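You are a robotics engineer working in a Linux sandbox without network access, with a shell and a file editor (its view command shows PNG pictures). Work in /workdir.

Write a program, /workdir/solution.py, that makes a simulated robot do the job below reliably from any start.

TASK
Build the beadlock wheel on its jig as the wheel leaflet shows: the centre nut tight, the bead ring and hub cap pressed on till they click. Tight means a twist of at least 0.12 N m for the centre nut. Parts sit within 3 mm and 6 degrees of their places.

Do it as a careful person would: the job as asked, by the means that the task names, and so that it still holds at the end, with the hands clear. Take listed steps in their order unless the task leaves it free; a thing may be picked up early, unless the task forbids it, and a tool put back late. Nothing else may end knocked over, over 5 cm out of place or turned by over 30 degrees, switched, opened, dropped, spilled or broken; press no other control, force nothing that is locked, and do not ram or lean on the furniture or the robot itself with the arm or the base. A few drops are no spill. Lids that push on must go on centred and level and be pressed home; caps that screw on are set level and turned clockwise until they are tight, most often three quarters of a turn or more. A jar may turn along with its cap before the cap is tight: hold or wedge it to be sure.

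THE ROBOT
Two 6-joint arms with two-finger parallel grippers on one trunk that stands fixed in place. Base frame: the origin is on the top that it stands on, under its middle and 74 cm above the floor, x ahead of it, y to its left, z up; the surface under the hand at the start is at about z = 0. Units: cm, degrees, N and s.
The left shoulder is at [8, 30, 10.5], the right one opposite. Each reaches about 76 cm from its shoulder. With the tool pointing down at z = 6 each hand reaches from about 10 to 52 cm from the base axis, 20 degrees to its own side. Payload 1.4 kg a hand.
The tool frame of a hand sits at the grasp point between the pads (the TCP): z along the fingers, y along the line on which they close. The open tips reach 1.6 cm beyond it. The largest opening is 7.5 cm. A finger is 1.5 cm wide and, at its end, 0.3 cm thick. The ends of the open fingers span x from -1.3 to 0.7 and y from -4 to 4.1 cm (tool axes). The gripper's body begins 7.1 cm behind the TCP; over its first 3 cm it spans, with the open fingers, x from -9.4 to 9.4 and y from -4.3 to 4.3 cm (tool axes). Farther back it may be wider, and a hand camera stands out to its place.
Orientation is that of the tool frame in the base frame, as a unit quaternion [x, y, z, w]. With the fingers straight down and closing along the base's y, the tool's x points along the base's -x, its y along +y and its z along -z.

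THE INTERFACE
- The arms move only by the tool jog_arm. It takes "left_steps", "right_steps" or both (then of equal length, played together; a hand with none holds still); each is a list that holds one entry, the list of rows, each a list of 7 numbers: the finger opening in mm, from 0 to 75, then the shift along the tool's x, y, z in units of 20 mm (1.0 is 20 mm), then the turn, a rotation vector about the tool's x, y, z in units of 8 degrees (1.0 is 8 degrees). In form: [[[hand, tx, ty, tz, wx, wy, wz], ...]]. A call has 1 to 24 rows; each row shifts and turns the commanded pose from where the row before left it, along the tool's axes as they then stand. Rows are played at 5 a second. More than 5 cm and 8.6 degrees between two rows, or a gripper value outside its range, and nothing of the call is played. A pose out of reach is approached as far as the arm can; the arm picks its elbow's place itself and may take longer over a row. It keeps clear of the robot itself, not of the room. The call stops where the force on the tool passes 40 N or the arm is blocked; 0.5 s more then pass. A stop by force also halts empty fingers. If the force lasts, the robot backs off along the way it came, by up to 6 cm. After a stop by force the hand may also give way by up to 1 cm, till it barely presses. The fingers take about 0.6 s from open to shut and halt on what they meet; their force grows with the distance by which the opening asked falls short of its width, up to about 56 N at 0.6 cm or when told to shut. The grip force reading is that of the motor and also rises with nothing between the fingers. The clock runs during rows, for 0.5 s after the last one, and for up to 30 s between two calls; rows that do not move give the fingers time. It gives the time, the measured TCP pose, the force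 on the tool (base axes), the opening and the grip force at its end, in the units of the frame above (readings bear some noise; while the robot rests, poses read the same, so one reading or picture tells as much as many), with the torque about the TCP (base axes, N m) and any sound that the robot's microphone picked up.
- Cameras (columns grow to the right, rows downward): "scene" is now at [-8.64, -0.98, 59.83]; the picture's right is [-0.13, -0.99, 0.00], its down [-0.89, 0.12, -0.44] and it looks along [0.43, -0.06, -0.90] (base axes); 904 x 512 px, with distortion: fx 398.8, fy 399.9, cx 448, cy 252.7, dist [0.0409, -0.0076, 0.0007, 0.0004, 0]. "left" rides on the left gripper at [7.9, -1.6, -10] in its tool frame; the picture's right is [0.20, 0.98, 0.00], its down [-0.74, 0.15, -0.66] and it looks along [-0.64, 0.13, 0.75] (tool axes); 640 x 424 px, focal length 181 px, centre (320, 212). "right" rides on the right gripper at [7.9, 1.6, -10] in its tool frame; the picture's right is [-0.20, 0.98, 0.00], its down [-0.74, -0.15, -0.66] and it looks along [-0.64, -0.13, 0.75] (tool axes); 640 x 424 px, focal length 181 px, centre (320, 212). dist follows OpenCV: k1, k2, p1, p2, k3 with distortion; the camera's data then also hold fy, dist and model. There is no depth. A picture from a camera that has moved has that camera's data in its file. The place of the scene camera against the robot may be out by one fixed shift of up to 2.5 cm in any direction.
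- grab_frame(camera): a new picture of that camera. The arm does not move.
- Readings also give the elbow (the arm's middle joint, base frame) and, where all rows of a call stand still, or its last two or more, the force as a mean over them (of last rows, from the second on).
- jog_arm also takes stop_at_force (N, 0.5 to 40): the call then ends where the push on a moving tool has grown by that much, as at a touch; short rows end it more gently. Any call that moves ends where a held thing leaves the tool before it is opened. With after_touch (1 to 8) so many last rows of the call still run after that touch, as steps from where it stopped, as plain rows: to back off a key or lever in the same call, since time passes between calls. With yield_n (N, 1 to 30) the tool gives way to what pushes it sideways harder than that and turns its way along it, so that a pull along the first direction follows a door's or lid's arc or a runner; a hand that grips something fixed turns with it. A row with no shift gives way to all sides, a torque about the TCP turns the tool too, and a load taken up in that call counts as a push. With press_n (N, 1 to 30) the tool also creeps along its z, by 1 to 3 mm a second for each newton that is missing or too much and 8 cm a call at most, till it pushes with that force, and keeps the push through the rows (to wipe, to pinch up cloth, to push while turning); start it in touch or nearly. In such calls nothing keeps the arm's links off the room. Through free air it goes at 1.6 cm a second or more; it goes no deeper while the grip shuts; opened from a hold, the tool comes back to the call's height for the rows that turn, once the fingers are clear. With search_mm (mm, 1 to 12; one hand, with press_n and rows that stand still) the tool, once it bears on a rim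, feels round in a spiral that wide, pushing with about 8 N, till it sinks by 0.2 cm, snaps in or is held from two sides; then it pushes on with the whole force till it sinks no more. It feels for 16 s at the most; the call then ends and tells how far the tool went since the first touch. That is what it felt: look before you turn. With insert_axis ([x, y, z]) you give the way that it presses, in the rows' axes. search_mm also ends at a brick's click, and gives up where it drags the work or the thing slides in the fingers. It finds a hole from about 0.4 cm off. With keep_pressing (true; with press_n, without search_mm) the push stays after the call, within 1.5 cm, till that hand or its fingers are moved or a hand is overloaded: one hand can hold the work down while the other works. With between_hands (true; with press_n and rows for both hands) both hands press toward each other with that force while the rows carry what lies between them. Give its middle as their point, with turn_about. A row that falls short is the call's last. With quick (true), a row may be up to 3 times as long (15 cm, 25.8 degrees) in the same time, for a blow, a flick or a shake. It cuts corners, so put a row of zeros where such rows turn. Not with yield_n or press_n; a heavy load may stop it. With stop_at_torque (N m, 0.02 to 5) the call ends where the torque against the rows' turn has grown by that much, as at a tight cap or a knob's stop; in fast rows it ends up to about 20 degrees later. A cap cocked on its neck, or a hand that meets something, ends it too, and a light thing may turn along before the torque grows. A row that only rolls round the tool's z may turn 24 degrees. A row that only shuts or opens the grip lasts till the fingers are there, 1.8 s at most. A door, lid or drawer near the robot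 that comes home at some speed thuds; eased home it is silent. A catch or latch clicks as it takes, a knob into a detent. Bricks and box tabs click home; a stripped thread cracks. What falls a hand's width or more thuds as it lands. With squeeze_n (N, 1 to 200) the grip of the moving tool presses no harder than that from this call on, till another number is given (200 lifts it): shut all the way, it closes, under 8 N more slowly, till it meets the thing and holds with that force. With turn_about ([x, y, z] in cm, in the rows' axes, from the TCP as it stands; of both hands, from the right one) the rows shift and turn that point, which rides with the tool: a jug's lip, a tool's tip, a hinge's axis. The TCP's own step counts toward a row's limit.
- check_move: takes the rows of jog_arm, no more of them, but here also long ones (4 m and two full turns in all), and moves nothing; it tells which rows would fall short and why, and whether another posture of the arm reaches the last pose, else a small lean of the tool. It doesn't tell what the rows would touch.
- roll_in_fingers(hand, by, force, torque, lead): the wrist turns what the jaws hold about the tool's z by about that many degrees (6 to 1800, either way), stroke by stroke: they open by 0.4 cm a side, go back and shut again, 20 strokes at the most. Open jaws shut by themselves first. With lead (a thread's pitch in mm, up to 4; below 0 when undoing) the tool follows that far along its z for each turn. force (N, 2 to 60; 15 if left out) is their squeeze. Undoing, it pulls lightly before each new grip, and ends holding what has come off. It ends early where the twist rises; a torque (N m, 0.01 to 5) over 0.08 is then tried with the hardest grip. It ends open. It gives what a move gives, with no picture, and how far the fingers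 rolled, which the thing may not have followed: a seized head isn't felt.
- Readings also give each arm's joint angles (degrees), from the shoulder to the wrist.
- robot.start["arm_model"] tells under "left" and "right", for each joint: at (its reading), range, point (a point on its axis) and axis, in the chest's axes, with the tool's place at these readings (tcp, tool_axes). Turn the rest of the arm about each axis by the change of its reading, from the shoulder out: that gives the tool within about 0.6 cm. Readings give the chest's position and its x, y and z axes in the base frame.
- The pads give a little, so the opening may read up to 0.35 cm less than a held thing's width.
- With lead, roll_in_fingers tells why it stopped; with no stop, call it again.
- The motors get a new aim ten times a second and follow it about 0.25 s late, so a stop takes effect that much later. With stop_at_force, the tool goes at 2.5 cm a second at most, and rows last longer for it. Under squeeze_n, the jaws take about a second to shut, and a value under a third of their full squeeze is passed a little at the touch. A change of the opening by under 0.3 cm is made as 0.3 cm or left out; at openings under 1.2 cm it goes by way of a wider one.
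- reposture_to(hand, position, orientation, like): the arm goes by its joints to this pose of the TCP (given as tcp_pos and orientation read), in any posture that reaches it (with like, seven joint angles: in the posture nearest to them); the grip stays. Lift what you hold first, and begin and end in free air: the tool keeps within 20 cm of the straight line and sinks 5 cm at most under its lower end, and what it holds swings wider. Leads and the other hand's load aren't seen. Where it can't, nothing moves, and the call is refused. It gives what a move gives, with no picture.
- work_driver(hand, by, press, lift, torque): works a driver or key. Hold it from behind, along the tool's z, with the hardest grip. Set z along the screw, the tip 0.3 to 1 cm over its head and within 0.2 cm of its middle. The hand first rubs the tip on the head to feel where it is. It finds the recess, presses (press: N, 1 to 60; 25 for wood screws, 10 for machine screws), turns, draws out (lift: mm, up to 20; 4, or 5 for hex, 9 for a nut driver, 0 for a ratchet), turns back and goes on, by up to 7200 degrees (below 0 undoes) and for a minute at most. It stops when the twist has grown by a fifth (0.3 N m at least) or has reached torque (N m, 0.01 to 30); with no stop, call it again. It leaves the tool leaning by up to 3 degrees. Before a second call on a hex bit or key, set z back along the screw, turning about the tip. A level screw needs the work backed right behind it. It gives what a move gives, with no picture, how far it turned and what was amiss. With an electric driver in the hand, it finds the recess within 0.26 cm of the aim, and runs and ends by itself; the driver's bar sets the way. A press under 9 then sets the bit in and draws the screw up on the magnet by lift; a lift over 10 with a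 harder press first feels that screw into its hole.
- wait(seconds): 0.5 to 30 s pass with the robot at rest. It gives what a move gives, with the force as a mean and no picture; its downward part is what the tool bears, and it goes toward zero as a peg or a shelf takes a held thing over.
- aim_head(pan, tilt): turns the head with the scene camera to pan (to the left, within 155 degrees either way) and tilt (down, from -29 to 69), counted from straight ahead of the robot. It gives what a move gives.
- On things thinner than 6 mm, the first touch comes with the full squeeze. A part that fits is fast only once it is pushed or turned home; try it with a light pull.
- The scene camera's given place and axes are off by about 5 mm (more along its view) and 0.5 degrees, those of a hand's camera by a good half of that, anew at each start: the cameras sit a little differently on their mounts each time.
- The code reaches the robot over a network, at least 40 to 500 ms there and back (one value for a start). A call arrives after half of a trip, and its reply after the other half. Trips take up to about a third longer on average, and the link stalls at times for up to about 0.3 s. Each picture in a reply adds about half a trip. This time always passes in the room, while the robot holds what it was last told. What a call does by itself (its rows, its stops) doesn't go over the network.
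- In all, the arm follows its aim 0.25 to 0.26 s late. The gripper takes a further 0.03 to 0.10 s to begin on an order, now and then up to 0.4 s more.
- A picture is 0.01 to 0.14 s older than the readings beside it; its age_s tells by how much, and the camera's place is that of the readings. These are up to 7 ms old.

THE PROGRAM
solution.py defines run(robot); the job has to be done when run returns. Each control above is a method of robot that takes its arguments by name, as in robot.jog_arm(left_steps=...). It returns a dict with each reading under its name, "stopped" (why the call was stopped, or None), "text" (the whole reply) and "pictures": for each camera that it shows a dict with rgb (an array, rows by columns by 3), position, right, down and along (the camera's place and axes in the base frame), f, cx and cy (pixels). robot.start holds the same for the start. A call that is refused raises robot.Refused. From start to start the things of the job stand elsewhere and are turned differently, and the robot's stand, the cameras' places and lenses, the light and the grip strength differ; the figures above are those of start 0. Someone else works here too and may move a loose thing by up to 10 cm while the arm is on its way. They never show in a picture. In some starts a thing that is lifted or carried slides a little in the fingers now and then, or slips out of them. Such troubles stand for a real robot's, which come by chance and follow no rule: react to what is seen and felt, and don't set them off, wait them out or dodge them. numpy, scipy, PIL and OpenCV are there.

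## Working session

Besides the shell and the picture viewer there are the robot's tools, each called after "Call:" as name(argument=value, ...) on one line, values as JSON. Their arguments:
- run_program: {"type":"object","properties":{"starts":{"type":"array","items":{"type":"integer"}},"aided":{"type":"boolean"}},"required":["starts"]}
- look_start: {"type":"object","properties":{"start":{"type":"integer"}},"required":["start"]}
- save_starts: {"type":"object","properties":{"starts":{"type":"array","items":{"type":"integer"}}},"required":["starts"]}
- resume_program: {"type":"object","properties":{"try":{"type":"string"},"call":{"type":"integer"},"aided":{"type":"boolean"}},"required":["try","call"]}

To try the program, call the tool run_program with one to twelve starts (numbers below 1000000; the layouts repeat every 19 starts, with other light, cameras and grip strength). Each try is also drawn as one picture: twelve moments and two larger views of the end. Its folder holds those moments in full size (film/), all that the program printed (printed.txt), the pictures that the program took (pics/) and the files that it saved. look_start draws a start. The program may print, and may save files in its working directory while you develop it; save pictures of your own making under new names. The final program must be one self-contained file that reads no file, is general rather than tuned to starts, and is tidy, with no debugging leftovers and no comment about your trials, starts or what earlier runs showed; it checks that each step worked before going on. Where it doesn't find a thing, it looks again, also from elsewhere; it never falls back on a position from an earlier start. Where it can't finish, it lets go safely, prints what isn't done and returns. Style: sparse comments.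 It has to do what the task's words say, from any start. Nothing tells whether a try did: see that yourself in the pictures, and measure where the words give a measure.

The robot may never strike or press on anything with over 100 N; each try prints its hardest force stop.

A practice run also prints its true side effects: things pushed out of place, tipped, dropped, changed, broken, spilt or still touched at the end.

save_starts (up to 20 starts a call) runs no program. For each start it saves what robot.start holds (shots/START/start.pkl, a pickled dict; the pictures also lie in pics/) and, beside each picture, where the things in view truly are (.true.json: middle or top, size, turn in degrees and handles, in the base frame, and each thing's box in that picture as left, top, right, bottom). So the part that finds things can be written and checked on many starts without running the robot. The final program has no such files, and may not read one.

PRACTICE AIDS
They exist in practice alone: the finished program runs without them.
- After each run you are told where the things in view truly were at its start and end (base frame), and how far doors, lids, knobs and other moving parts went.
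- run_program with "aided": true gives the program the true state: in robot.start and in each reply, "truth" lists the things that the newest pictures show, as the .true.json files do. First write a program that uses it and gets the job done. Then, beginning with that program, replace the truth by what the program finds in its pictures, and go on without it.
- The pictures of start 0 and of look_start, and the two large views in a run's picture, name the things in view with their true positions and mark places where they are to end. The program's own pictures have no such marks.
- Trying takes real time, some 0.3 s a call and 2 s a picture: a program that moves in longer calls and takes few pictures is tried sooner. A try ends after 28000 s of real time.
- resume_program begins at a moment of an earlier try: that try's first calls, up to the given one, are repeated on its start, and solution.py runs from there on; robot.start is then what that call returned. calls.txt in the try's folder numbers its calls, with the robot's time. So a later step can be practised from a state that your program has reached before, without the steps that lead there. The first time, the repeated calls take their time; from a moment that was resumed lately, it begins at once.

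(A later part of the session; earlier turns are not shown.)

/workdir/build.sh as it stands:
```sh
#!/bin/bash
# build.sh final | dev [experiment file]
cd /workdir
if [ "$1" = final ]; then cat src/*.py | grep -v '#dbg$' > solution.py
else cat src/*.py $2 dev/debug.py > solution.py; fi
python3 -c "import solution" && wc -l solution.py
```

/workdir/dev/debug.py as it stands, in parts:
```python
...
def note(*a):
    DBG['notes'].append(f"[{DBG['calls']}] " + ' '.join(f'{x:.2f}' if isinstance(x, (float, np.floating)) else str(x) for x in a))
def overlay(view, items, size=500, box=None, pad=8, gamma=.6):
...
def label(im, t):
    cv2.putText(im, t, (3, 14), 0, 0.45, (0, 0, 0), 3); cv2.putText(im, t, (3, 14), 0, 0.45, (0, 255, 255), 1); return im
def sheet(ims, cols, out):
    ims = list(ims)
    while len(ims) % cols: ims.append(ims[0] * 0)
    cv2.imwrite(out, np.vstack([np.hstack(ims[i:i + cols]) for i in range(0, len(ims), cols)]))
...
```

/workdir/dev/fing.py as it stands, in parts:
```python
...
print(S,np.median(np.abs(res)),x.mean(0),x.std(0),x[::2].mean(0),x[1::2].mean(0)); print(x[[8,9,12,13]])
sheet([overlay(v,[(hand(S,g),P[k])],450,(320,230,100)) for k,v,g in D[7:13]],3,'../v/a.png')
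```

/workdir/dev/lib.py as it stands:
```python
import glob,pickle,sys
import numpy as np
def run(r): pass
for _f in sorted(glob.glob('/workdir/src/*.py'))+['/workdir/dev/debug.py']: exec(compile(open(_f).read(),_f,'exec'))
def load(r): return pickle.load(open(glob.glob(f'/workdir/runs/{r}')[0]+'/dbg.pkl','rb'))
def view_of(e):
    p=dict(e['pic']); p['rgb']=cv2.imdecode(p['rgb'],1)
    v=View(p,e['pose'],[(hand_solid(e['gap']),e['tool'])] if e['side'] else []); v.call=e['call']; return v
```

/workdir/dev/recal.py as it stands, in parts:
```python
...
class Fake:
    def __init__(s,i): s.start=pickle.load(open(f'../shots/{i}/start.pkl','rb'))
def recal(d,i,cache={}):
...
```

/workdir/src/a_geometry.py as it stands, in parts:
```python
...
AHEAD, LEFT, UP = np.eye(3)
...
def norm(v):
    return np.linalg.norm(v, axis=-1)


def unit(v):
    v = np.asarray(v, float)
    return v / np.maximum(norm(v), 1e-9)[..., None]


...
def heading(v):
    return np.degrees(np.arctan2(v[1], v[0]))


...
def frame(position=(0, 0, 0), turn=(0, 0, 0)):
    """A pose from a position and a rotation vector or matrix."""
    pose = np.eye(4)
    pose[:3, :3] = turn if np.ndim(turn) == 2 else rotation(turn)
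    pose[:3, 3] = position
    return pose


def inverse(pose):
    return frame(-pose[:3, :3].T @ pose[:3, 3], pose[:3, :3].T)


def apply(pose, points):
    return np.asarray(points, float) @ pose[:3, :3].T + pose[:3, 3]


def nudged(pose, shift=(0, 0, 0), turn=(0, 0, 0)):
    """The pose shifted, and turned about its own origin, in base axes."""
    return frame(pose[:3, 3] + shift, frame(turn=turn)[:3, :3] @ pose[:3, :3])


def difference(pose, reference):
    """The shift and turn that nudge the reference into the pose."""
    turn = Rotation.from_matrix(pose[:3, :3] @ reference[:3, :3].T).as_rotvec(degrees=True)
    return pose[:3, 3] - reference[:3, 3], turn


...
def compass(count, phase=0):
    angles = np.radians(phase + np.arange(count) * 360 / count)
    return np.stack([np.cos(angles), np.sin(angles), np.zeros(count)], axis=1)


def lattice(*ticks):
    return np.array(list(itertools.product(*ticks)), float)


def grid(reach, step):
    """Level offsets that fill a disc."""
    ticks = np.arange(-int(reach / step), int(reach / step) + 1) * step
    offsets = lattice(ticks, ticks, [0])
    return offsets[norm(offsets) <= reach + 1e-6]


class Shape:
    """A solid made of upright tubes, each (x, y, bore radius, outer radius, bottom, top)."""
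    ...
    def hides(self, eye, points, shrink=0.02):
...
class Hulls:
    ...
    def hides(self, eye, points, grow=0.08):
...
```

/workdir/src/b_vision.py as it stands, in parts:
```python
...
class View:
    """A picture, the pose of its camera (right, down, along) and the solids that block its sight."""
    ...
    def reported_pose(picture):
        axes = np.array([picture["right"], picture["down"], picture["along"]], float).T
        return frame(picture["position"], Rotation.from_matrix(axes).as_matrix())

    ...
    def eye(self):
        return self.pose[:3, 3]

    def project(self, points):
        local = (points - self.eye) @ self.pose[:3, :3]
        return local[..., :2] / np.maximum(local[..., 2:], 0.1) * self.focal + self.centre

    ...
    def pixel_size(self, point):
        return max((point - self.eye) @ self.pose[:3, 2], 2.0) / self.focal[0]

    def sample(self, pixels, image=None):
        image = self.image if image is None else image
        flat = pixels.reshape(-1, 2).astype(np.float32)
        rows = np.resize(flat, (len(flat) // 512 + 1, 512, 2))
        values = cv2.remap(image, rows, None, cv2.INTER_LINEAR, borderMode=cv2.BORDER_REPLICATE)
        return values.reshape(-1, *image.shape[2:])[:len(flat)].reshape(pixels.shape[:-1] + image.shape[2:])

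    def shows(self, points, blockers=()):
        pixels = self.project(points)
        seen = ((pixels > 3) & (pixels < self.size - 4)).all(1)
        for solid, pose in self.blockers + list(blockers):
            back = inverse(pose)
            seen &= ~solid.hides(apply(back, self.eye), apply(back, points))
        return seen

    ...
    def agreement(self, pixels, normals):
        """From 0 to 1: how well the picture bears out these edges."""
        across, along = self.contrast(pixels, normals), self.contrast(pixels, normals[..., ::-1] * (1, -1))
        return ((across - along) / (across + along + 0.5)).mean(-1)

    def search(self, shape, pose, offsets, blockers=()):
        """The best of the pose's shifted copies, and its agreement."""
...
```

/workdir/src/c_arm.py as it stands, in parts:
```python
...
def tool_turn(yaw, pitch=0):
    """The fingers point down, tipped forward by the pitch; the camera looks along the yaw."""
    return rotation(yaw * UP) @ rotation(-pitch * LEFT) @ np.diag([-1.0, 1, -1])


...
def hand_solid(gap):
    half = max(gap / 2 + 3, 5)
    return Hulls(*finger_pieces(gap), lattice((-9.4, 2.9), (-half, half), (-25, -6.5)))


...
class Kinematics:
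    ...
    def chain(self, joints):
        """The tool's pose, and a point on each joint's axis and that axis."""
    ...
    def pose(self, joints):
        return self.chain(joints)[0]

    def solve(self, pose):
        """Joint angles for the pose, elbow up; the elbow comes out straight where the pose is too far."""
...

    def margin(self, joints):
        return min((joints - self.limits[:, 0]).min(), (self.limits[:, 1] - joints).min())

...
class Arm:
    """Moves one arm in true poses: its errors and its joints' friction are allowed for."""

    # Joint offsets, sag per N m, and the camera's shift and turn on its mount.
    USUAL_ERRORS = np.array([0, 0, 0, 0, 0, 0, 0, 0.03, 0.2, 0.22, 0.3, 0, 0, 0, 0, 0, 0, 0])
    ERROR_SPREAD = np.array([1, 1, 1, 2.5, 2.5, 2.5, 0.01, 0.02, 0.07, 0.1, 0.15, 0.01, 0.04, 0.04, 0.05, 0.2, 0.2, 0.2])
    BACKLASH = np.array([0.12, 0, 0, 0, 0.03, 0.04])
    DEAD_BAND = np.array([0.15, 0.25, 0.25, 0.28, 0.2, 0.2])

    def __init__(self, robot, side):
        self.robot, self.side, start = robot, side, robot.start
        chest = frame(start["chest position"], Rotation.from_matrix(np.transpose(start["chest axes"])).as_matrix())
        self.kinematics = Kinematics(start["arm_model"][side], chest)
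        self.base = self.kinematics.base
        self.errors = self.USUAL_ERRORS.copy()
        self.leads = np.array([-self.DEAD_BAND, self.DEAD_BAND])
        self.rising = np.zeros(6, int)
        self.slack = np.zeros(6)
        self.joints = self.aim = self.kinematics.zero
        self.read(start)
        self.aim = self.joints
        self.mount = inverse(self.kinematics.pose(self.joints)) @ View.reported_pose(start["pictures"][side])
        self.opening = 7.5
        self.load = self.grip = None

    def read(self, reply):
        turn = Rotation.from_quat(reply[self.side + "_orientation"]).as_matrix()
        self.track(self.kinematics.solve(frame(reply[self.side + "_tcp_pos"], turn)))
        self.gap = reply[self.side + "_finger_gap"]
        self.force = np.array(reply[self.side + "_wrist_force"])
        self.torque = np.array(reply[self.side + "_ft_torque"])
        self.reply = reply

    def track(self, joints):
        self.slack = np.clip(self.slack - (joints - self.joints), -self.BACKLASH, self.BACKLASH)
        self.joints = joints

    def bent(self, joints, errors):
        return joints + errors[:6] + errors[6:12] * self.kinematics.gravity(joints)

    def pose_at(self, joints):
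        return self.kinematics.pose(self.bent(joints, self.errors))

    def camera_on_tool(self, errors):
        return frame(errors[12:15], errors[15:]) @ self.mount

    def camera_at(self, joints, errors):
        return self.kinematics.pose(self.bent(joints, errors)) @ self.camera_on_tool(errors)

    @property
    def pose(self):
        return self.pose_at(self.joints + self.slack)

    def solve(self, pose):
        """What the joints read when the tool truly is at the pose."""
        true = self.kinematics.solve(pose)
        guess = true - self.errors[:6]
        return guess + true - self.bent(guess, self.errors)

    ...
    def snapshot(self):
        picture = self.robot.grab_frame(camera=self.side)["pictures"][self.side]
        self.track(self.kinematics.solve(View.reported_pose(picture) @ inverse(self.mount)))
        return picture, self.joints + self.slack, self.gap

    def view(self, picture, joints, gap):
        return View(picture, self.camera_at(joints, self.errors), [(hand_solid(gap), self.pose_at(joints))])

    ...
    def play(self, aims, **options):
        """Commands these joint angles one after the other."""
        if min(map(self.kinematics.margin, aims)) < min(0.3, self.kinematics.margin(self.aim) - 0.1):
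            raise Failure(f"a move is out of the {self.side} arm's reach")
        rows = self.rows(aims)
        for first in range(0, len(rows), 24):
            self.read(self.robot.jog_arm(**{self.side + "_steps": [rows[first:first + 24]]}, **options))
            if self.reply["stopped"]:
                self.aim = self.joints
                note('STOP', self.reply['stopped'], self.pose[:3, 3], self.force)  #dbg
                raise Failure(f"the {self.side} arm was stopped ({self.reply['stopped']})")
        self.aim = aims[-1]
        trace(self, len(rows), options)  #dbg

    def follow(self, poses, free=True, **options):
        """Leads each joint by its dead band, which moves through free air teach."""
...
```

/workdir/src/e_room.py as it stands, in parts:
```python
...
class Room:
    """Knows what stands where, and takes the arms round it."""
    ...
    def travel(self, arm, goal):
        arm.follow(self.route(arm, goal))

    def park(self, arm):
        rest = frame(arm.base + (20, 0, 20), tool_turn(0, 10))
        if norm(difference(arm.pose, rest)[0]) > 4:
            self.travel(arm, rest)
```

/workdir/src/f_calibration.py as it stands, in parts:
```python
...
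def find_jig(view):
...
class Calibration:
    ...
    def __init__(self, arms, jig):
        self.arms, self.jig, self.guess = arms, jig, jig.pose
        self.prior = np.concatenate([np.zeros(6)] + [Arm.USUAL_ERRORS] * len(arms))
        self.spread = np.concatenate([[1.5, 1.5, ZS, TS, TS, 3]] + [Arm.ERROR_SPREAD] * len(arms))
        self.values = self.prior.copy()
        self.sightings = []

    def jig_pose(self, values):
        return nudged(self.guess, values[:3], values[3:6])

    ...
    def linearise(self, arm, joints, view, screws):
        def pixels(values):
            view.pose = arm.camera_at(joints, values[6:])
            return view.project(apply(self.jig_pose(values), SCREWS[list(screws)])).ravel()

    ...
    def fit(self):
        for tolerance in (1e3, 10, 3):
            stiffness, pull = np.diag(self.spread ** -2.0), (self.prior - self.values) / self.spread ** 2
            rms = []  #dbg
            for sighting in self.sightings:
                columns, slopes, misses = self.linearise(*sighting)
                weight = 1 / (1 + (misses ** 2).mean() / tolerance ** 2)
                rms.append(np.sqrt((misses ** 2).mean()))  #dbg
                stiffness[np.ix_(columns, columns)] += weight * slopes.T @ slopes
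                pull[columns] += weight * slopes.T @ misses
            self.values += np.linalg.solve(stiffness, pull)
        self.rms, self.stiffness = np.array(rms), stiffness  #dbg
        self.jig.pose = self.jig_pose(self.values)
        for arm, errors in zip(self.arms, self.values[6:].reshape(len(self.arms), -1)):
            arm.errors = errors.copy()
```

```bash
cd /workdir && python3 - <<'E'
s=open('src/f_calibration.py').read()
s=s.replace("ZS, TS, TS","0.2, 1, 1")
s=s.replace('''        self.jig.pose = self.jig_pose(self.values)
''','''        seen = self.jig_pose(self.values)
        self.jig.pose = frame(seen[:3, 3] * (1, 1, 0), heading(seen[:, 0]) * UP)
''').replace("            arm.errors = errors.copy()\n","            arm.errors, arm.stance = errors.copy(), self.jig.pose @ inverse(seen)\n")
s=s.replace("view.pose = arm.camera_at(joints, values[6:])","view.pose = arm.kinematics.pose(arm.bent(joints, values[6:])) @ arm.camera_on_tool(values[6:])")
open('src/f_calibration.py','w').write(s)
s=open('src/c_arm.py').read()
s=s.replace('''    def camera_at(self, joints, errors):
        return self.kinematics.pose(self.bent(joints, errors)) @ self.camera_on_tool(errors)

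''','')
s=s.replace("return self.kinematics.pose(self.bent(joints, self.errors))","return self.stance @ self.kinematics.pose(self.bent(joints, self.errors))")
s=s.replace("true = self.kinematics.solve(pose)","true = self.kinematics.solve(inverse(self.stance) @ pose)")
s=s.replace("        self.errors = self.USUAL_ERRORS.copy()\n","        self.errors, self.stance = self.USUAL_ERRORS, frame()\n")
s=s.replace("0.03, 0.2, 0.22, 0.3, 0,","0.03, 0.17, 0.2, 0.35, 0,")
s=s.replace('''        picture = self.robot.grab_frame(camera=self.side)["pictures"][self.side]
        self.track(self.kinematics.solve(View.reported_pose(picture) @ inverse(self.mount)))
        return picture, self.joints''','''        return self.robot.grab_frame(camera=self.side)["pictures"][self.side], self.joints''')
s=s.replace('''        return View(picture, self.camera_at(joints, self.errors), [(hand_solid(gap), self.pose_at(joints))])''','''        tool = self.pose_at(joints)
        return View(picture, tool @ self.camera_on_tool(self.errors), [(hand_solid(gap), tool)])''')
s=s.replace('''        self.track(self.kinematics.solve(frame(reply[self.side + "_tcp_pos"], turn)))
''','''        joints = self.kinematics.blend(reply[self.side + "_joint angles"], frame(reply[self.side + "_tcp_pos"], turn))
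        self.slack = np.clip(self.slack - (joints - self.joints), -self.BACKLASH, self.BACKLASH)
        self.joints = joints
''')
s=s.replace('''    def track(self, joints):
        self.slack = np.clip(self.slack - (joints - self.joints), -self.BACKLASH, self.BACKLASH)
        self.joints = joints

''','')
s=s.replace('''    def margin(self, joints):''','''    def blend(self, readings, pose):
        """The joint angles that best suit both their own coarse readings and the tool's."""
        joints = np.array(readings)[self.JOINTS]
        tool, points, axes = self.chain(joints)
        trust = np.repeat([1.9, 0.6], 3)
        slopes = np.hstack([np.radians(np.cross(axes, tool[:3, 3] - points)), axes]) * trust
        misses = np.concatenate(difference(pose, tool)) * trust
        return joints + np.linalg.solve(slopes @ slopes.T + np.eye(6), slopes @ misses)

    def margin(self, joints):''')
s=s.replace('''            if self.reply["stopped"]:
''','''            trouble = self.reply["stopped"] or next((why for key, why in self.reply.items() if "out of reach" in key), None)
            if trouble:
''').replace("note('STOP', self.reply['stopped']","note('STOP', trouble").replace("({self.reply['stopped']})","({trouble})")
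open('src/c_arm.py','w').write(s)
E
cat > exp/e2.py <<'E'


def run(robot):
    arms = [Arm(robot, s) for s in ('left', 'right')]
    room = Room(arms); rng = np.random.default_rng(0)
    for arm in arms: room.park(arm)
    for arm, pitch in zip(arms, (0, 10)):
        c = np.array([29, 4, 12.]); home = frame(c, tool_turn(heading(c - arm.base) + 20, pitch)); room.travel(arm, home)
        B = arm.DEAD_BAND; res = {k: [] for k in ('A1', 'A2', 'B', 'C', 'D')}
        def rec(k, goal): res[k].append(np.r_[difference(arm.pose, goal)[0] * 10, arm.aim - arm.joints])
        for _ in range(8):
            goal = nudged(home, rng.uniform(-.15, .15, 3))
            arm.leads = np.array([-B, B]); arm.follow([goal], free=False); rec('A1', goal); arm.follow([goal], free=False); rec('A2', goal)
        for _ in range(8):
            goal = nudged(home, rng.uniform(-.15, .15, 3)); q = arm.solve(goal)
            arm.play([q + B * (1, -1, 1, -1, 1, 1) * (-1) ** k * (1.7 - .13 * k) for k in range(10) for _ in (0, 1)] + [q, q]); arm.slack *= 0; rec('B', goal)
        for _ in range(8):
            goal = nudged(home, rng.uniform(-.15, .15, 3)); q = arm.solve(goal); s = np.array([1, 1, 1, -1, -1, 1])
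            arm.play([q + s * (B + arm.BACKLASH) - s * B * k for k in (4.5, 4.5, 4.5, 2, 1.2, .6, .2, 0, 0)]); rec('C', goal)
        for _ in range(8):
            goal = nudged(home, rng.uniform(-.15, .15, 3)); side = unit(np.cross(UP, c - arm.base))
            arm.play([arm.solve(nudged(goal, k * (UP - .4 * side))) for k in (1.2, 1.2, 1.2, .6, .3, .1, 0, 0)]); rec('D', goal)
        for k, v in res.items(): note(arm.side, k, np.mean(v, 0), np.std(v, 0))
        note(np.array(res['A1']))
        room.park(arm)
E
./build.sh dev exp/e2.py
```

```text
826 solution.py
```

Call:
run_program(starts=[2], aided=true)

```text
start 2: the program ran to its end; ended at 216 s after 86 calls; force stops 0; side effects: none; picture: runs/011_start2/film.png
truly, at the start (base frame, cm): rear rim half middle [24.3, -11.2, 3.3], turned 50.0 degrees; brass weight middle [22.3, -1.3, 1.1], turned 158.0 degrees; brass weight middle [32.3, -4.3, 1.1], turned 96.0 degrees; brass weight middle [35.6, 12.2, 1.1], turned 177.0 degrees; brass weight middle [41.1, 13.5, 1.1], turned 42.0 degrees; inner ring middle [23.9, 14.0, 1.3], turned -82.0 degrees; crawler tyre middle [35.9, 22.9, 2.0], turned 82.0 degrees; front rim half middle [41.6, 1.3, 1.0], turned -82.0 degrees; bead ring middle [16.7, 5.1, 0.5], turned 43.0 degrees; centre nut middle [40.3, 9.2, 0.5], turned -20.0 degrees; hub cap middle [25.9, -19.9, 0.6], turned -166.0 degrees; thumb nut middle [42.2, 36.9, 0.6], turned -90.0 degrees; thumb nut middle [42.2, 41.9, 0.6], turned -90.0 degrees; scrap tray middle [30.2, 37.9, 1.1], turned -90.0 degrees; gearbox cover middle [41.7, 52.4, 1.7], turned -90.0 degrees; gearbox leaflet middle [63.1, 53.4, 13.3], turned -90.0 degrees
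truly, at the end (base frame, cm): rear rim half middle [24.3, -11.2, 3.3], turned 50.0 degrees; brass weight middle [22.3, -1.3, 1.1], turned 158.0 degrees; brass weight middle [32.3, -4.3, 1.1], turned 96.0 degrees; brass weight middle [35.6, 12.2, 1.1], turned 177.0 degrees; brass weight middle [41.1, 13.5, 1.1], turned 42.0 degrees; inner ring middle [23.9, 14.0, 1.3], turned -82.0 degrees; crawler tyre middle [35.9, 22.9, 2.0], turned 82.0 degrees; front rim half middle [41.6, 1.3, 1.0], turned -82.0 degrees; bead ring middle [16.7, 5.1, 0.5], turned 43.0 degrees; centre nut middle [40.3, 9.2, 0.5], turned -20.0 degrees; hub cap middle [25.9, -19.9, 0.6], turned -166.0 degrees; scrap tray middle [30.2, 37.9, 1.1], turned -90.0 degrees; thumb nut middle [42.2, 36.9, 0.6], turned -90.0 degrees; thumb nut middle [42.2, 41.9, 0.6], turned -90.0 degrees; gearbox cover middle [41.7, 52.4, 1.7], turned -90.0 degrees; gearbox leaflet middle [63.1, 53.4, 13.3], turned -90.0 degrees
calls 86 pics 0 cpu 1
```

```bash
cd /workdir && cat runs/011_start2/notes.txt
```

```text
[43] left A1 [-0.5   0.57 -0.21 -0.02 -0.02 -0.12 -0.05  0.08 -0.04] [0.44 0.5  0.71 0.16 0.38 0.28 0.19 0.22 0.26]
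[43] left A2 [ 0.31 -0.43 -0.25  0.01 -0.15  0.02 -0.16  0.08 -0.11] [0.61 0.83 0.57 0.15 0.27 0.24 0.14 0.15 0.23]
[43] left B [ 0.02  0.31 -0.33  0.06 -0.2   0.18 -0.21  0.09  0.11] [0.24 0.32 0.7  0.06 0.12 0.12 0.14 0.1  0.1 ]
[43] left C [ 0.03 -0.04 -0.96  0.2   0.13  0.19 -0.2  -0.26  0.3 ] [0.65 0.49 0.83 0.07 0.16 0.23 0.13 0.06 0.14]
[43] left D [-0.6   0.36 -0.12 -0.03 -0.18  0.19 -0.35 -0.03 -0.2 ] [0.25 0.38 1.11 0.09 0.15 0.15 0.08 0.01 0.12]
[43] [[-0.9   0.94  0.16  0.25  0.2  -0.21 -0.07  0.41  0.16]
 [-0.55  1.43 -1.04 -0.12 -0.37  0.12  0.06  0.09  0.27]
 [-1.04  0.29  1.34 -0.21  0.55 -0.37  0.2   0.23 -0.39]
 [-0.   -0.33 -0.72 -0.2  -0.43  0.33 -0.31 -0.25 -0.41]
 [-0.85  0.66 -0.01  0.15  0.31 -0.37  0.15 -0.15  0.13]
 [ 0.3   0.6  -0.83 -0.08 -0.4   0.26 -0.33  0.22  0.03]
 [-0.23  0.14 -0.1   0.13  0.33 -0.38 -0.2   0.22  0.2 ]
 [-0.71  0.86 -0.47 -0.1  -0.32 -0.31  0.07 -0.17 -0.31]]
[85] right A1 [-0.36 -0.64 -0.68  0.02 -0.07 -0.07 -0.05  0.03  0.02] [0.51 0.7  1.45 0.18 0.34 0.4  0.29 0.19 0.21]
[85] right A2 [ 0.15  0.24 -0.07  0.04 -0.09  0.01 -0.04  0.03 -0.02] [0.57 1.14 0.84 0.12 0.23 0.39 0.28 0.14 0.18]
[85] right B [-1.2  -0.27 -1.54 -0.09  0.16 -0.6   0.33  0.06 -0.01] [0.47 0.36 0.75 0.07 0.15 0.27 0.21 0.06 0.14]
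[85] right C [-2.35  0.55 -2.59 -0.06  0.5  -0.73  0.39 -0.28  0.08] [0.59 0.68 0.56 0.06 0.14 0.16 0.13 0.1  0.16]
[85] right D [-0.8  -0.54 -2.9  -0.04 -0.12 -0.48  0.19  0.08  0.18] [0.64 0.5  1.72 0.06 0.19 0.31 0.18 0.02 0.05]
[85] [[-0.15 -0.11  2.33  0.18 -0.28  0.42 -0.31  0.26  0.12]
 [-0.98  0.37 -2.71 -0.29 -0.18 -0.48  0.3  -0.18 -0.08]
 [-0.49 -0.52 -0.22  0.13  0.25 -0.29  0.17  0.15  0.11]
 [-1.13 -1.75 -0.8  -0.11 -0.56  0.55 -0.48 -0.14 -0.22]
 [-0.37 -0.32 -1.39  0.16 -0.4   0.17 -0.34 -0.1   0.41]
 [-0.37 -0.26 -2.24 -0.17  0.19 -0.17 -0.01 -0.2  -0.19]
 [ 0.09 -1.66 -0.06  0.02  0.52 -0.69  0.37  0.3  -0.18]
 [ 0.54 -0.86 -0.39  0.27 -0.11 -0.06 -0.09  0.12  0.2 ]]
```

```bash
cd /workdir && sed -n '5,6p' runs/011_start2/calls.txt | cut -c1-400; cd dev; python3 - <<'E'
from lib import *
from recal import Fake
d=load('011_start2'); A={s:Arm(Fake(2),s) for s in ('left','right')}
o=[]
for c,s,n,aim,q,ri,F,T,P,g in d['trace']:
    k=A[s].kinematics
    if 20<=c<=43 or c>=62: o.append(f"{c} {difference(k.pose(q),k.pose(aim))[0]*10} {F}")
for a,b in zip(o[:24],o[24:]): print(a.ljust(50),b)
E
```

```text
5 13.3 s jog_arm
6 14.4 s jog_arm
20 [ 0.16 -0.23 -0.65] [-0.2 -0.5  0.4]            62 [-0.38 -0.52 -0.98] [-0.3  0.1 -0.3]
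21 [-0.33  0.4  -1.24] [ 0.2  0.9 -0.3]            63 [-0.4   0.07 -2.03] [ 0.1 -1.1 -0.1]
22 [-0.39  0.95  1.13] [0.1 0.4 1. ]               64 [-1.42 -0.63 -0.38] [-0.1  0.3 -0.3]
23 [-0.08  0.2  -0.29] [-0.6  1.  -0.6]            65 [-0.97 -0.38 -1.35] [-0.4  0.3 -0.1]
24 [0.19 0.29 0.03] [-0.1 -0.2  0.1]               66 [-1.13 -0.49 -1.23] [0.3 0.6 0. ]
25 [0.25 0.17 0.  ] [0.7 0.2 1. ]                  67 [-1.47 -0.32 -2.31] [-0.5 -0.6 -0.6]
26 [ 0.26 -0.09 -0.57] [ 1.4 -0.1  1.1]            68 [-1.71  0.55 -1.14] [ 1.1 -1.  -0.4]
27 [ 0.06  0.31 -1.11] [ 0.6 -0.5  0.4]            69 [-1.39 -0.05 -2.84] [ 0.4 -0.1 -0.3]
28 [1.48 2.33 0.72] [-0.6  0.4 -0.5]               70 [-0.52 -1.24 -0.45] [-0.1 -1.   1.1]
29 [2.36 1.21 2.89] [0. 0. 1.]                     71 [-0.75 -0.79  0.84] [0.5 0.1 0.3]
30 [1.36 1.32 1.62] [ 0.6 -0.1  1.1]               72 [-0.34 -1.16 -0.03] [-0.6 -0.1 -0.3]
31 [0.85 1.73 2.27] [0.7 0.8 0.8]                  73 [ 0.58 -1.57 -0.24] [ 0.3 -0.2 -0.2]
32 [0.88 1.97 1.57] [0.3 0.5 0.1]                  74 [ 0.37 -0.41  1.24] [ 0.8 -0.7  0.9]
33 [1.13 1.72 1.69] [-0.6 -0.8  0.5]               75 [-0.3  -1.28  0.07] [0.7 0.5 0.1]
34 [0.97 1.59 1.64] [ 0.4 -1.   0. ]               76 [ 0.34 -1.63  0.76] [-0.1 -0.2 -0.4]
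35 [ 2.56  1.31 -0.04] [ 0.3 -0.2  1.1]            77 [-1.03 -1.08 -0.18] [0.1 0.8 1. ]
36 [-0.58  0.88 -0.94] [ 0.9 -0.2 -0.8]            78 [-0.51 -0.7  -4.76] [-0.2  0.  -0.2]
37 [-0.95 -0.27  0.45] [-0.5  0.   0.8]            79 [-0.85 -0.82 -3.47] [-0.6  0.8  0. ]
38 [-0.94 -0.67  1.69] [-0.5 -1.1  0.6]            80 [-1.79 -0.62 -2.67] [1.  2.  0.8]
39 [-1.23  0.07 -1.72] [ 0.5 -0.7  0.3]            81 [-0.77  0.26  1.02] [-0.7 -0.3 -0.6]
40 [-0.44  0.07 -1.13] [0.2 0.1 0.2]               82 [-0.64 -0.21 -3.56] [0.4 0.9 0.5]
41 [-0.23  0.52  1.26] [-0.3  0.2  0.4]            83 [-1.04 -0.76 -2.73] [0.7 0.2 0.4]
42 [-0.31  1.42 -0.73] [-0.1  0.  -0.4]            84 [ 0.07 -0.73 -2.28] [0.2 0.8 0.2]
43 [-0.46  0.24  0.09] [0.  0.1 0.2]               85 [-0.36 -0.15 -4.87] [ 0.6 -0.7 -0.9]
```

```bash
cd /workdir && cat > exp/e3.py <<'E'


def run(robot):
    arms = [Arm(robot, s) for s in ('left', 'right')]
    room = Room(arms)
    for arm in arms: room.travel(arm, frame(arm.base + (35, 0, 12), tool_turn(0, 10)))
    def test(name, rows, n):
        out = []
        for k in range(n):
            R = [[[75., *[float(x) / 2 for x in r], 0., 0., 0.] for r in rows]]
            r = robot.jog_arm(left_steps=R, right_steps=R)
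            for a in arms: a.read(r)
            out.append([a.pose for a in arms])
        for i in (0, 1): note(name, '\n', np.array([(inverse(out[0][i]) @ o[i])[:3, 3] * 10 for o in out]).T.round(1))
    test('updown', [(0, .3, -1), (0, 0, 0), (0, -.15, .5), (0, -.1, .3), (0, -.05, .2), (0, 0, 0)], 14)
    test('updown+still', [(0, .3, -1), (0, 0, 0), (0, -.15, .5), (0, -.1, .3), (0, -.05, .2)] + [(0, 0, 0)] * 8, 14)
    test('still', [(0, 0, 0)] * 2, 10)
    test('tiny x', [(0.004, 0, 0)] * 20, 14)
    test('single y', [(0, -0.03, 0)], 18)
    test('single y back', [(0, 0.03, 0)], 18)
    test('single x back', [(-0.03, 0, 0)], 22)
E
./build.sh dev exp/e3.py
```

```text
822 solution.py
```

Call:
run_program(starts=[2], aided=true)

```text
start 2: the program ran to its end; ended at 201 s after 112 calls; force stops 0; side effects: none; picture: runs/012_start2/film.png
truly, at the start (base frame, cm): rear rim half middle [24.3, -11.2, 3.3], turned 50.0 degrees; brass weight middle [22.3, -1.3, 1.1], turned 158.0 degrees; brass weight middle [32.3, -4.3, 1.1], turned 96.0 degrees; brass weight middle [35.6, 12.2, 1.1], turned 177.0 degrees; brass weight middle [41.1, 13.5, 1.1], turned 42.0 degrees; inner ring middle [23.9, 14.0, 1.3], turned -82.0 degrees; crawler tyre middle [35.9, 22.9, 2.0], turned 82.0 degrees; front rim half middle [41.6, 1.3, 1.0], turned -82.0 degrees; bead ring middle [16.7, 5.1, 0.5], turned 43.0 degrees; centre nut middle [40.3, 9.2, 0.5], turned -20.0 degrees; hub cap middle [25.9, -19.9, 0.6], turned -166.0 degrees; thumb nut middle [42.2, 36.9, 0.6], turned -90.0 degrees; thumb nut middle [42.2, 41.9, 0.6], turned -90.0 degrees; scrap tray middle [30.2, 37.9, 1.1], turned -90.0 degrees; gearbox cover middle [41.7, 52.4, 1.7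], turned -90.0 degrees; gearbox leaflet middle [63.1, 53.4, 13.3], turned -90.0 degrees
truly, at the end (base frame, cm): rear rim half middle [24.3, -11.2, 3.3], turned 50.0 degrees; brass weight middle [22.3, -1.3, 1.1], turned 158.0 degrees; brass weight middle [32.3, -4.3, 1.1], turned 96.0 degrees; brass weight middle [35.6, 12.2, 1.1], turned 177.0 degrees; brass weight middle [41.1, 13.5, 1.1], turned 42.0 degrees; inner ring middle [23.9, 14.0, 1.3], turned -82.0 degrees; crawler tyre middle [35.9, 22.9, 2.0], turned 82.0 degrees; front rim half middle [41.6, 1.3, 1.0], turned -82.0 degrees; bead ring middle [16.7, 5.1, 0.5], turned 43.0 degrees; centre nut middle [40.3, 9.2, 0.5], turned -20.0 degrees; hub cap middle [25.9, -19.9, 0.6], turned -166.0 degrees; thumb nut middle [42.2, 36.9, 0.6], turned -90.0 degrees; thumb nut middle [42.2, 41.9, 0.6], turned -90.0 degrees; scrap tray middle [30.2, 37.9, 1.1], turned -90.0 degrees; gearbox cover middle [41.7, 52.4, 1.7], turned -90.0 degrees; gearbox leaflet middle [63.1, 53.4, 13.3], turned -90.0 degrees
calls 112 pics 0 cpu 1
```

```bash
cd /workdir && cat runs/012_start2/notes.txt
```

```text
[16] updown 
 [[ 0.   0.1  1.5  0.5  1.1  0.7  0.1  0.7  0.2  0.4 -0.2  0.1 -0.   0.4]
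 [ 0.  -0.  -0.  -0.  -0.1 -0.1 -0.1 -0.1 -0.1 -0.1 -0.1 -0.1  0.   0. ]
 [ 0.   1.1  2.3  1.1  1.4  0.3  0.3  0.1  0.5  1.   0.4 -0.3 -0.1  0.6]]
[16] updown 
 [[ 0.  -0.5 -0.8 -0.7 -0.9 -0.6 -0.1 -0.4 -0.8 -0.2 -0.1 -1.1 -1.1 -0.4]
 [ 0.  -0.  -0.  -0.  -0.  -0.  -0.1 -1.  -1.  -0.8 -0.9 -0.9 -0.8 -0.8]
 [ 0.  -0.4 -0.9 -0.4 -0.7 -0.9 -1.1 -1.1 -1.7 -0.5  0.4 -1.3 -1.4 -0.4]]
[30] updown+still 
 [[ 0.  -0.7 -1.3 -0.4 -0.4  0.2 -0.8 -0.1 -0.2 -0.6 -1.3 -0.7 -0.5 -0.9]
 [ 0.   0.   0.  -0.  -0.  -0.   0.  -0.1  0.  -0.   0.   0.   0.   0. ]
 [ 0.   0.2 -0.8  0.4  0.4  0.4 -0.1 -0.4 -0.2 -1.  -1.7 -0.8 -0.4 -1. ]]
[30] updown+still 
 [[ 0.  -0.1  0.4 -0.8 -1.6 -1.2 -0.1 -1.4  0.2 -0.4 -1.2 -1.  -0.8 -0.9]
 [ 0.  -0.  -0.  -0.  -0.   0.   0.   0.  -0.  -0.1 -0.1 -0.1 -0.1 -0. ]
 [ 0.  -1.3 -0.6 -1.6 -3.3 -2.2 -0.9 -1.7 -0.4 -2.  -2.6 -2.1 -1.7 -2.1]]
[40] still 
 [[ 0.   0.   0.2  0.3  0.3  0.3  0.3  0.3  0.3  0.3]
 [ 0.   0.  -0.  -0.  -0.  -0.  -0.  -0.  -0.  -0. ]
 [ 0.   0.   0.1  0.2  0.2  0.2  0.2  0.3  0.3  0.3]]
[40] still 
 [[0.  0.1 0.1 0.1 0.1 0.1 0.2 0.2 0.2 0.2]
 [0.  0.  0.  0.  0.  0.  0.  0.  0.  0. ]
 [0.  0.  0.  0.  0.  0.1 0.2 0.2 0.2 0.2]]
[54] tiny x 
 [[ 0.   0.1  0.1  0.1  0.4  0.4  0.5  0.5  0.5  0.5  0.6  0.6  0.6  0.6]
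 [ 0.  -0.  -0.  -0.  -0.  -0.  -0.  -0.  -0.  -0.  -0.  -0.  -0.  -0. ]
 [ 0.   0.   0.   0.1  0.2  0.2  0.3  0.3  0.4  0.4  0.4  0.4  0.4  0.4]]
[54] tiny x 
 [[ 0.   0.   0.1  0.1  0.   0.1  0.1  0.3  0.3  0.3  0.3  0.3  0.3  0.3]
 [ 0.   0.   0.   0.   0.   0.   0.   0.  -0.2 -0.2 -0.2 -0.2 -0.2 -0.2]
 [ 0.   0.1  0.   0.3  0.5  0.6  0.6  0.7  0.7  0.8  0.8  0.8  0.8  0.8]]
[72] single y 
 [[ 0.  -0.1 -0.1 -0.1 -0.2 -0.1 -0.2 -0.1 -0.4 -0.4 -0.4 -0.4 -0.5 -0.5 -0.5 -0.4 -0.4 -0.4]
 [ 0.  -0.   0.  -0.  -0.  -0.4 -0.4 -1.5 -1.7 -1.7 -3.  -3.  -3.1 -3.2 -3.2 -3.5 -3.5 -3.5]
 [ 0.  -0.  -0.  -0.  -0.1  0.3  0.5  0.7  1.   0.9  0.8  0.7  0.6  0.7  0.7  0.9  0.9  0.9]]
[72] single y 
 [[ 0.  -0.2 -0.2 -0.2 -0.1 -0.1 -0.1 -0.1 -0.1 -0.1 -0.2 -0.1 -0.  -0.7 -0.8 -0.8 -0.8 -0.7]
 [ 0.   0.  -0.  -0.  -0.8 -0.8 -2.  -2.  -2.  -2.  -2.  -3.2 -3.2 -3.4 -3.4 -3.4 -3.4 -4.6]
 [ 0.   0.1 -0.2  0.2  0.3  0.3  0.3  0.3  0.3  0.3  0.3  0.3  0.3  0.6  0.5  0.5  0.5  0.6]]
[90] single y back 
 [[ 0.   0.  -0.  -0.   0.   0.1  0.1  0.1 -0.1 -0.1 -0.  -0.2 -0.2 -0.2 -0.2 -0.3 -0.3 -0.3]
 [ 0.   0.  -0.  -0.  -0.  -0.  -0.  -0.  -0.  -0.  -0.  -0.  -0.   0.1  0.8  0.8  1.5  1.5]
 [ 0.   0.  -0.  -0.  -0.  -0.  -0.  -0.   0.2  0.2  0.2  0.1  0.1  0.1  0.   0.1  0.2  0.2]]
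[90] single y back 
 [[ 0.  -0.1 -0.1 -0.   0.1  0.1  0.1  0.1  0.1  0.1  0.1  0.1  0.1  0.1  0.1  0.2  0.1  0.2]
 [ 0.   0.   0.   0.   0.   0.   0.   0.1  0.1  0.1  0.1  0.2  0.2  0.2  1.1  1.1  2.3  2.4]
 [ 0.   0.1 -0.   0.1  0.1  0.1  0.1  0.1  0.1  0.1  0.1  0.1  0.1  0.1  0.  -0.2 -0.1  0.1]]
[112] single x back 
 [[ 0.   0.  -0.9 -0.8 -0.8 -1.  -1.  -1.  -1.4 -1.8 -1.8 -1.8 -3.1 -3.2 -3.2 -3.9 -4.6 -4.5 -4.5 -4.5 -5.4 -6. ]
 [ 0.   0.   0.4  0.4  0.4  0.4  0.4  0.4  0.4  0.4  0.4  0.4  0.4  0.4  0.4  0.8  0.9  0.9  0.9  0.9  0.9  0.9]
 [ 0.   0.  -0.7 -0.9 -0.9 -1.  -1.  -1.  -0.9 -0.7 -0.6 -0.6 -0.8 -0.7 -0.7 -0.4 -1.1 -0.6 -0.7 -0.7  0.2 -0.3]]
[112] single x back 
 [[ 0.   0.  -0.1 -0.1 -1.  -1.  -1.8 -1.7 -2.1 -2.1 -2.1 -3.  -3.  -3.9 -3.9 -4.7 -4.8 -5.3 -5.3 -6.2 -6.2 -6.3]
 [ 0.   0.   0.   0.  -0.  -0.   0.2  0.2  0.2  0.2  0.2  0.2  0.2  0.2  0.2  0.2  0.2  0.2  0.2  0.2  0.2  0.2]
 [ 0.   0.   0.3  0.3  1.   0.8 -0.5 -0.3  0.3  0.3  0.3  0.2  0.2 -0.  -0.  -0.1 -0.2  0.6  0.5  0.1  0.1  0. ]]
```

```bash
cd /workdir
cat > src/d_parts.py <<'E'


# ---------------------------------------------------------------- the wheel's parts

SCREWS = lattice((-3.4, 3.4), (-4.4, 4.4), [0.88])
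POCKETS = compass(4, 45) * 1.49
JIG = Shape((0, 0, 0, 2.5, 0.8, 2.2), *[(x, y, 0, 0.37, 0.8, z) for x, y, z in SCREWS])
JIG_PLATE = Shape((0, 0, 0, 5.2, 0, 0.8), *[(x, y, 0, 0.9, 0, z) for x, y, z in SCREWS])
HEAD_POST = Shape((0, 0, 0, 5, 0, 4.8), (0, 0, 0, 4.2, 0, 9), (-1, 0, 0, 3.5, 0, 60))


@dataclass(eq=False)
class Kind:
    name: str
    colour: str
    shape: Shape
    rim: tuple          # radius and height of its clearest circle
    seat: float         # height of its foot on the jig
    entry: float        # how far above its seat it meets the first close fit
    grip: tuple         # width between the fingers, height of their tips, and their distance from its axis
    period: float = 0   # the turn after which it looks the same, unless it is round
    count: int = 1


REAR = Kind("rear rim half", "grey",
            Shape((0, 0, 0, 3, 0, 0.25), (0, 0, 2.23, 2.37, 0.25, 1.7), (0, 0, 0, 0.38, 1.7, 6.6),
                  (0, 0, 0, 2.3, 0.2, 0.87), *[(x, y, 0.65, 0.8, 0.87, 1.7) for x, y, _ in POCKETS]),
            rim=(2.3, 1.7), seat=2.2, entry=0.45, grip=(4.74, 0.5, 0), period=90)
WEIGHT = Kind("brass weight", "brass", Shape((0, 0, 0, 0.6, 0.05, 2.15)),
              rim=(0.58, 2.2), seat=3.07, entry=0.85, grip=(1.2, 1.2, 0), count=4)
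INNER = Kind("inner ring", "blue", Shape((0, 0, 2.45, 2.65, 0, 2.6)),
             rim=(2.55, 2.6), seat=2.45, entry=1.45, grip=(5.3, 1.0, 0))
TYRE = Kind("tyre", "black", Shape((0, 0, 2.75, 5.9, 0, 4)),
            rim=(5.7, 4), seat=2.45, entry=2.6, grip=(3.25, 2.8, 4.37))
FRONT = Kind("front rim half", "black",
             Shape((0, 0, 2.26, 2.95, 1.75, 2), (0, 0, 2.26, 2.38, 0, 1.8), (0, 0, 0.5, 0.93, 0.7, 2)),
             rim=(2.95, 1.9), seat=4.7, entry=3.5, grip=(1.86, 1.2, 0), period=60)
BEAD = Kind("bead ring", "red", Shape((0, 0, 2.03, 2.85, 0.3, 0.85), (0, 0, 2.03, 2.17, 0, 0.4)),
            rim=(2.8, 0.85), seat=6.4, entry=0.35, grip=(5.7, 0.25, 0))
NUT = Kind("centre nut", "brass", Shape((0, 0, 0.4, 1, 0.2, 1), (0, 0, 0.4, 0.85, 0, 0.3)),
           rim=(0.98, 1), seat=6.7, entry=2.1, grip=(2.0, 0.2, 0))
CAP = Kind("hub cap", "red", Shape((0, 0, 0, 0.75, 0, 1.1)),
           rim=(0.73, 1.1), seat=7.9, entry=0.9, grip=(1.5, 0.25, 0))
KINDS = REAR, WEIGHT, INNER, TYRE, FRONT, BEAD, NUT, CAP


@dataclass(eq=False)
class Thing:
    shape: Shape
    pose: np.ndarray
    kind: Kind = None

    @property
    def place(self):
        return self.pose[:3, 3]


# ---------------------------------------------------------------- finding the parts

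def colour_overlap(view, kind, pose, blockers=()):
    """From 0 to 1: how well the patch of the part's colour matches its silhouette."""
    if kind.colour == "grey":
        return 1.0
    middle = apply(pose, kind.shape.height / 2 * UP)
    reach = 1.2 * np.hypot(kind.shape.radius, kind.shape.height / 2)
    across = np.linalg.svd([middle - view.eye])[2][::-1]
    points = middle + grid(reach, reach / 12) @ across
    points = points[view.shows(points, blockers)]
    back = inverse(pose)
    inside = kind.shape.hides(apply(back, view.eye), apply(back, 2 * points - view.eye))
    coloured = view.sample(view.project(points), view.colours[kind.colour]) > 0.5
    return (inside & coloured).sum() / max((inside | coloured).sum(), 60)


def likeness(view, kind, pose, blockers=()):
    _, pixels, normals = view.edges(kind.shape, pose, blockers)
    if len(pixels) < 8:
        return 0.0
    return view.agreement(pixels, normals) * colour_overlap(view, kind, pose, blockers)


def match(view, kind, pose, reach, turns=(0,)):
    """The pose near the given one, at its level, where the part best fits the picture."""
    step = max(view.pixel_size(pose[:3, 3]), reach / 14)
    found = [view.search(kind.shape, nudged(pose, turn=turn * UP), grid(reach, step)) for turn in turns]
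    pose = max(found, key=lambda pair: pair[1])[0]
    return view.search(kind.shape, pose, grid(step, step / 3))[0]


def any_turn(kind):
    return np.arange(0, 90, 10) if kind is REAR else (0,)


def circle_peaks(view, kind, middle, count):
    """Places on the table where the picture has a circle of the part's size and colour."""
    step = 0.16
    radius, z = kind.rim
    xs, ys = np.arange(-4, middle[0] + 28, step), middle[1] + np.arange(-46, 40, step)
    points = np.stack(np.meshgrid(xs, ys, z, indexing="ij"), axis=-1)[:, :, 0]
    pixels = view.project(points)
    inside = ((pixels > 2) & (pixels < view.size - 3)).all(-1)
    shade = view.sample(pixels, np.sqrt(view.image.min(2) + 10))
    slope = cv2.Sobel(shade, -1, 0, 1) + 1j * cv2.Sobel(shade, -1, 1, 0)
    edges = inside * slope ** 2 / (np.abs(slope) ** 2 + 4)
    ticks = np.arange(-int(radius / step) - 2, int(radius / step) + 3) * step
    spokes = ticks[:, None] + 1j * ticks
    ring = np.exp(-((np.abs(spokes) - radius) / step) ** 2).astype(np.float32)
    kernel = ring * np.exp(2j * np.angle(spokes)) / ring.sum()
    response = cv2.filter2D(edges.real, -1, kernel.real) + cv2.filter2D(edges.imag, -1, kernel.imag)
    band = ((np.abs(spokes) < radius) & (np.abs(spokes) > radius - 0.5)).astype(np.float32)
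    response = (response + 0.1) * cv2.filter2D(inside * view.sample(pixels, view.colours[kind.colour]), -1, band / band.sum())
    peaks = (response == cv2.dilate(response, np.ones((11, 11)))) & (response > 0.06)
    return points[peaks][np.argsort(-response[peaks])[:count]] * (1, 1, 0)


def sightings(view, kind, middle):
    """Upright poses in which the picture may show the part, each with its likeness."""
    poses = [match(view, kind, frame(place), 0.5, any_turn(kind)) for place in circle_peaks(view, kind, middle, kind.count + 3)]
    return [(pose, likeness(view, kind, pose)) for pose in poses]
E
python3 - <<'E'
s=open('/workdir/src/b_vision.py').read()
s=s.replace('''    def project(self''','''    @functools.cached_property
    def colours(self):
        """Masks of the parts' colours, judged against the grey of the table."""
        spots = self.image[::4, ::4].reshape(-1, 3)
        greyish = spots[(spots.min(1) > 0.7 * spots.max(1)) & (spots[:, 1] >= np.median(spots[:, 1]))]
        balanced = (self.image + 3) / (np.median(greyish, axis=0) if len(greyish) else 150)
        red, green, blue = np.moveaxis(balanced, 2, 0)
        masks = {"red": (green < 0.55 * red) & (blue > 0.6 * green),
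                 "brass": (blue < 0.68 * green) & (green < 1.05 * red) & (green > 0.45 * red),
                 "blue": red < 0.72 * blue,
                 "black": (balanced.max(2) < 0.45) & (balanced.min(2) > 0.55 * balanced.max(2)),
                 "grey": (green > 0.45) & (balanced.min(2) > 0.6 * balanced.max(2))}
        return {name: mask.astype(np.float32) for name, mask in masks.items()}

    def project(self''')
open('/workdir/src/b_vision.py','w').write(s)
E
cd dev; cat > t.py <<'E'
from lib import *
NM={'tyre':'crawler tyre'}
R={k:[] for k in KINDS}; t0=time.time()
for i in range(19):
    s=pickle.load(open(f'../shots/{i}/start.pkl','rb')); p=s['pictures']['scene']; v=View(p,View.reported_pose(p))
    import json; T=json.load(open(f'../shots/{i}/pics/000_scene.true.json'))['things']
    J=find_jig(v)
    if J is None: print(i,'nojig'); continue
    offs=[]
    for k in KINDS:
        tp=np.array([t['centre'][:2] for t in T if t['name']==NM.get(k.name,k.name)]).reshape(-1,2); S=sightings(v,k,J[:3,3])
        if not len(tp): continue
        good=[max([sc for P,sc in S if norm(P[:2,3]-t)<2.2],default=0) for t in tp]; bad=[sc for P,sc in S if norm(P[:2,3]-tp).min()>2.2]
        R[k].append(f'{min(good)*100:.0f}/{max(bad,default=0)*100:.0f}')
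for k in KINDS: print(k.name[:6],*R[k])
print(time.time()-t0)
E
python3 t.py
```

```text
rear r 38/28 0/30 47/23 35/10 30/30 48/30 43/17 47/12 26/21 32/28 50/16 35/19 42/19 44/18 44/9 47/15 39/13 27/21 0/14
brass  0/21 3/18 0/20 0/17 0/17 8/19 6/22 5/23 6/23 0/19 6/16 0/21 0/23 7/45 6/21 7/21 0/10 8/17 7/22
inner  45/0 50/0 58/0 51/0 44/0 31/0 57/4 59/0 51/0 48/0 58/0 57/0 60/0 3/52 53/0 57/0 51/0 58/0 58/0
tyre 42/16 43/17 41/18 24/0 50/15 44/19 37/10 39/19 29/16 40/20 35/15 49/19 34/19 17/36 31/3 43/20 28/15 33/4 40/18
front  21/9 0/11 41/11 21/6 29/9 40/11 41/9 42/10 34/9 40/9 21/8 39/11 19/9 22/8 36/9 39/12 16/9 29/9 28/9
bead r 56/1 58/2 59/1 51/0 57/1 57/0 54/1 55/1 55/0 49/0 60/1 54/1 57/0 0/53 55/1 49/1 59/1 46/0 60/3
centre 41/18 48/10 50/15 52/15 47/13 46/15 34/15 32/15 40/16 49/16 49/14 42/15 38/14 0/34 43/17 42/16 51/14 51/16 46/18
hub ca 45/40 35/41 49/39 49/37 47/41 43/39 49/38 51/37 52/40 40/38 53/36 35/42 47/37 50/37 47/36 40/39 54/40 56/40 43/39
23.790027141571045
```

```bash
cd /workdir/dev; cat > t2.py <<'E'
from lib import *
import json
ims=[]
for i in (0,2,3,9,12):
    s=pickle.load(open(f'../shots/{i}/start.pkl','rb')); p=s['pictures']['scene']; v=View(p,View.reported_pose(p))
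    T=json.load(open(f'../shots/{i}/pics/000_scene.true.json'))['things']
    for t in [t for t in T if t['name']=='brass weight'][:4]:
        P=match(v,WEIGHT,frame([*t['centre'][:2],0]),1.8); c=v.project(P[:3,3]+UP)
        a=label(overlay(v,[(WEIGHT.shape,P)],180,(*c,14)),f'{likeness(v,WEIGHT,P):.2f} {colour_overlap(v,WEIGHT,P):.2f}')
        im=v.image; v.image=np.dstack([v.colours['brass']]*3)*255; ims+=[a,overlay(v,[(WEIGHT.shape,P)],180,(*c,14))]; v.image=im
sheet(ims,8,'../v/a.png')
E
python3 t2.py
```

```text
(no output)
```

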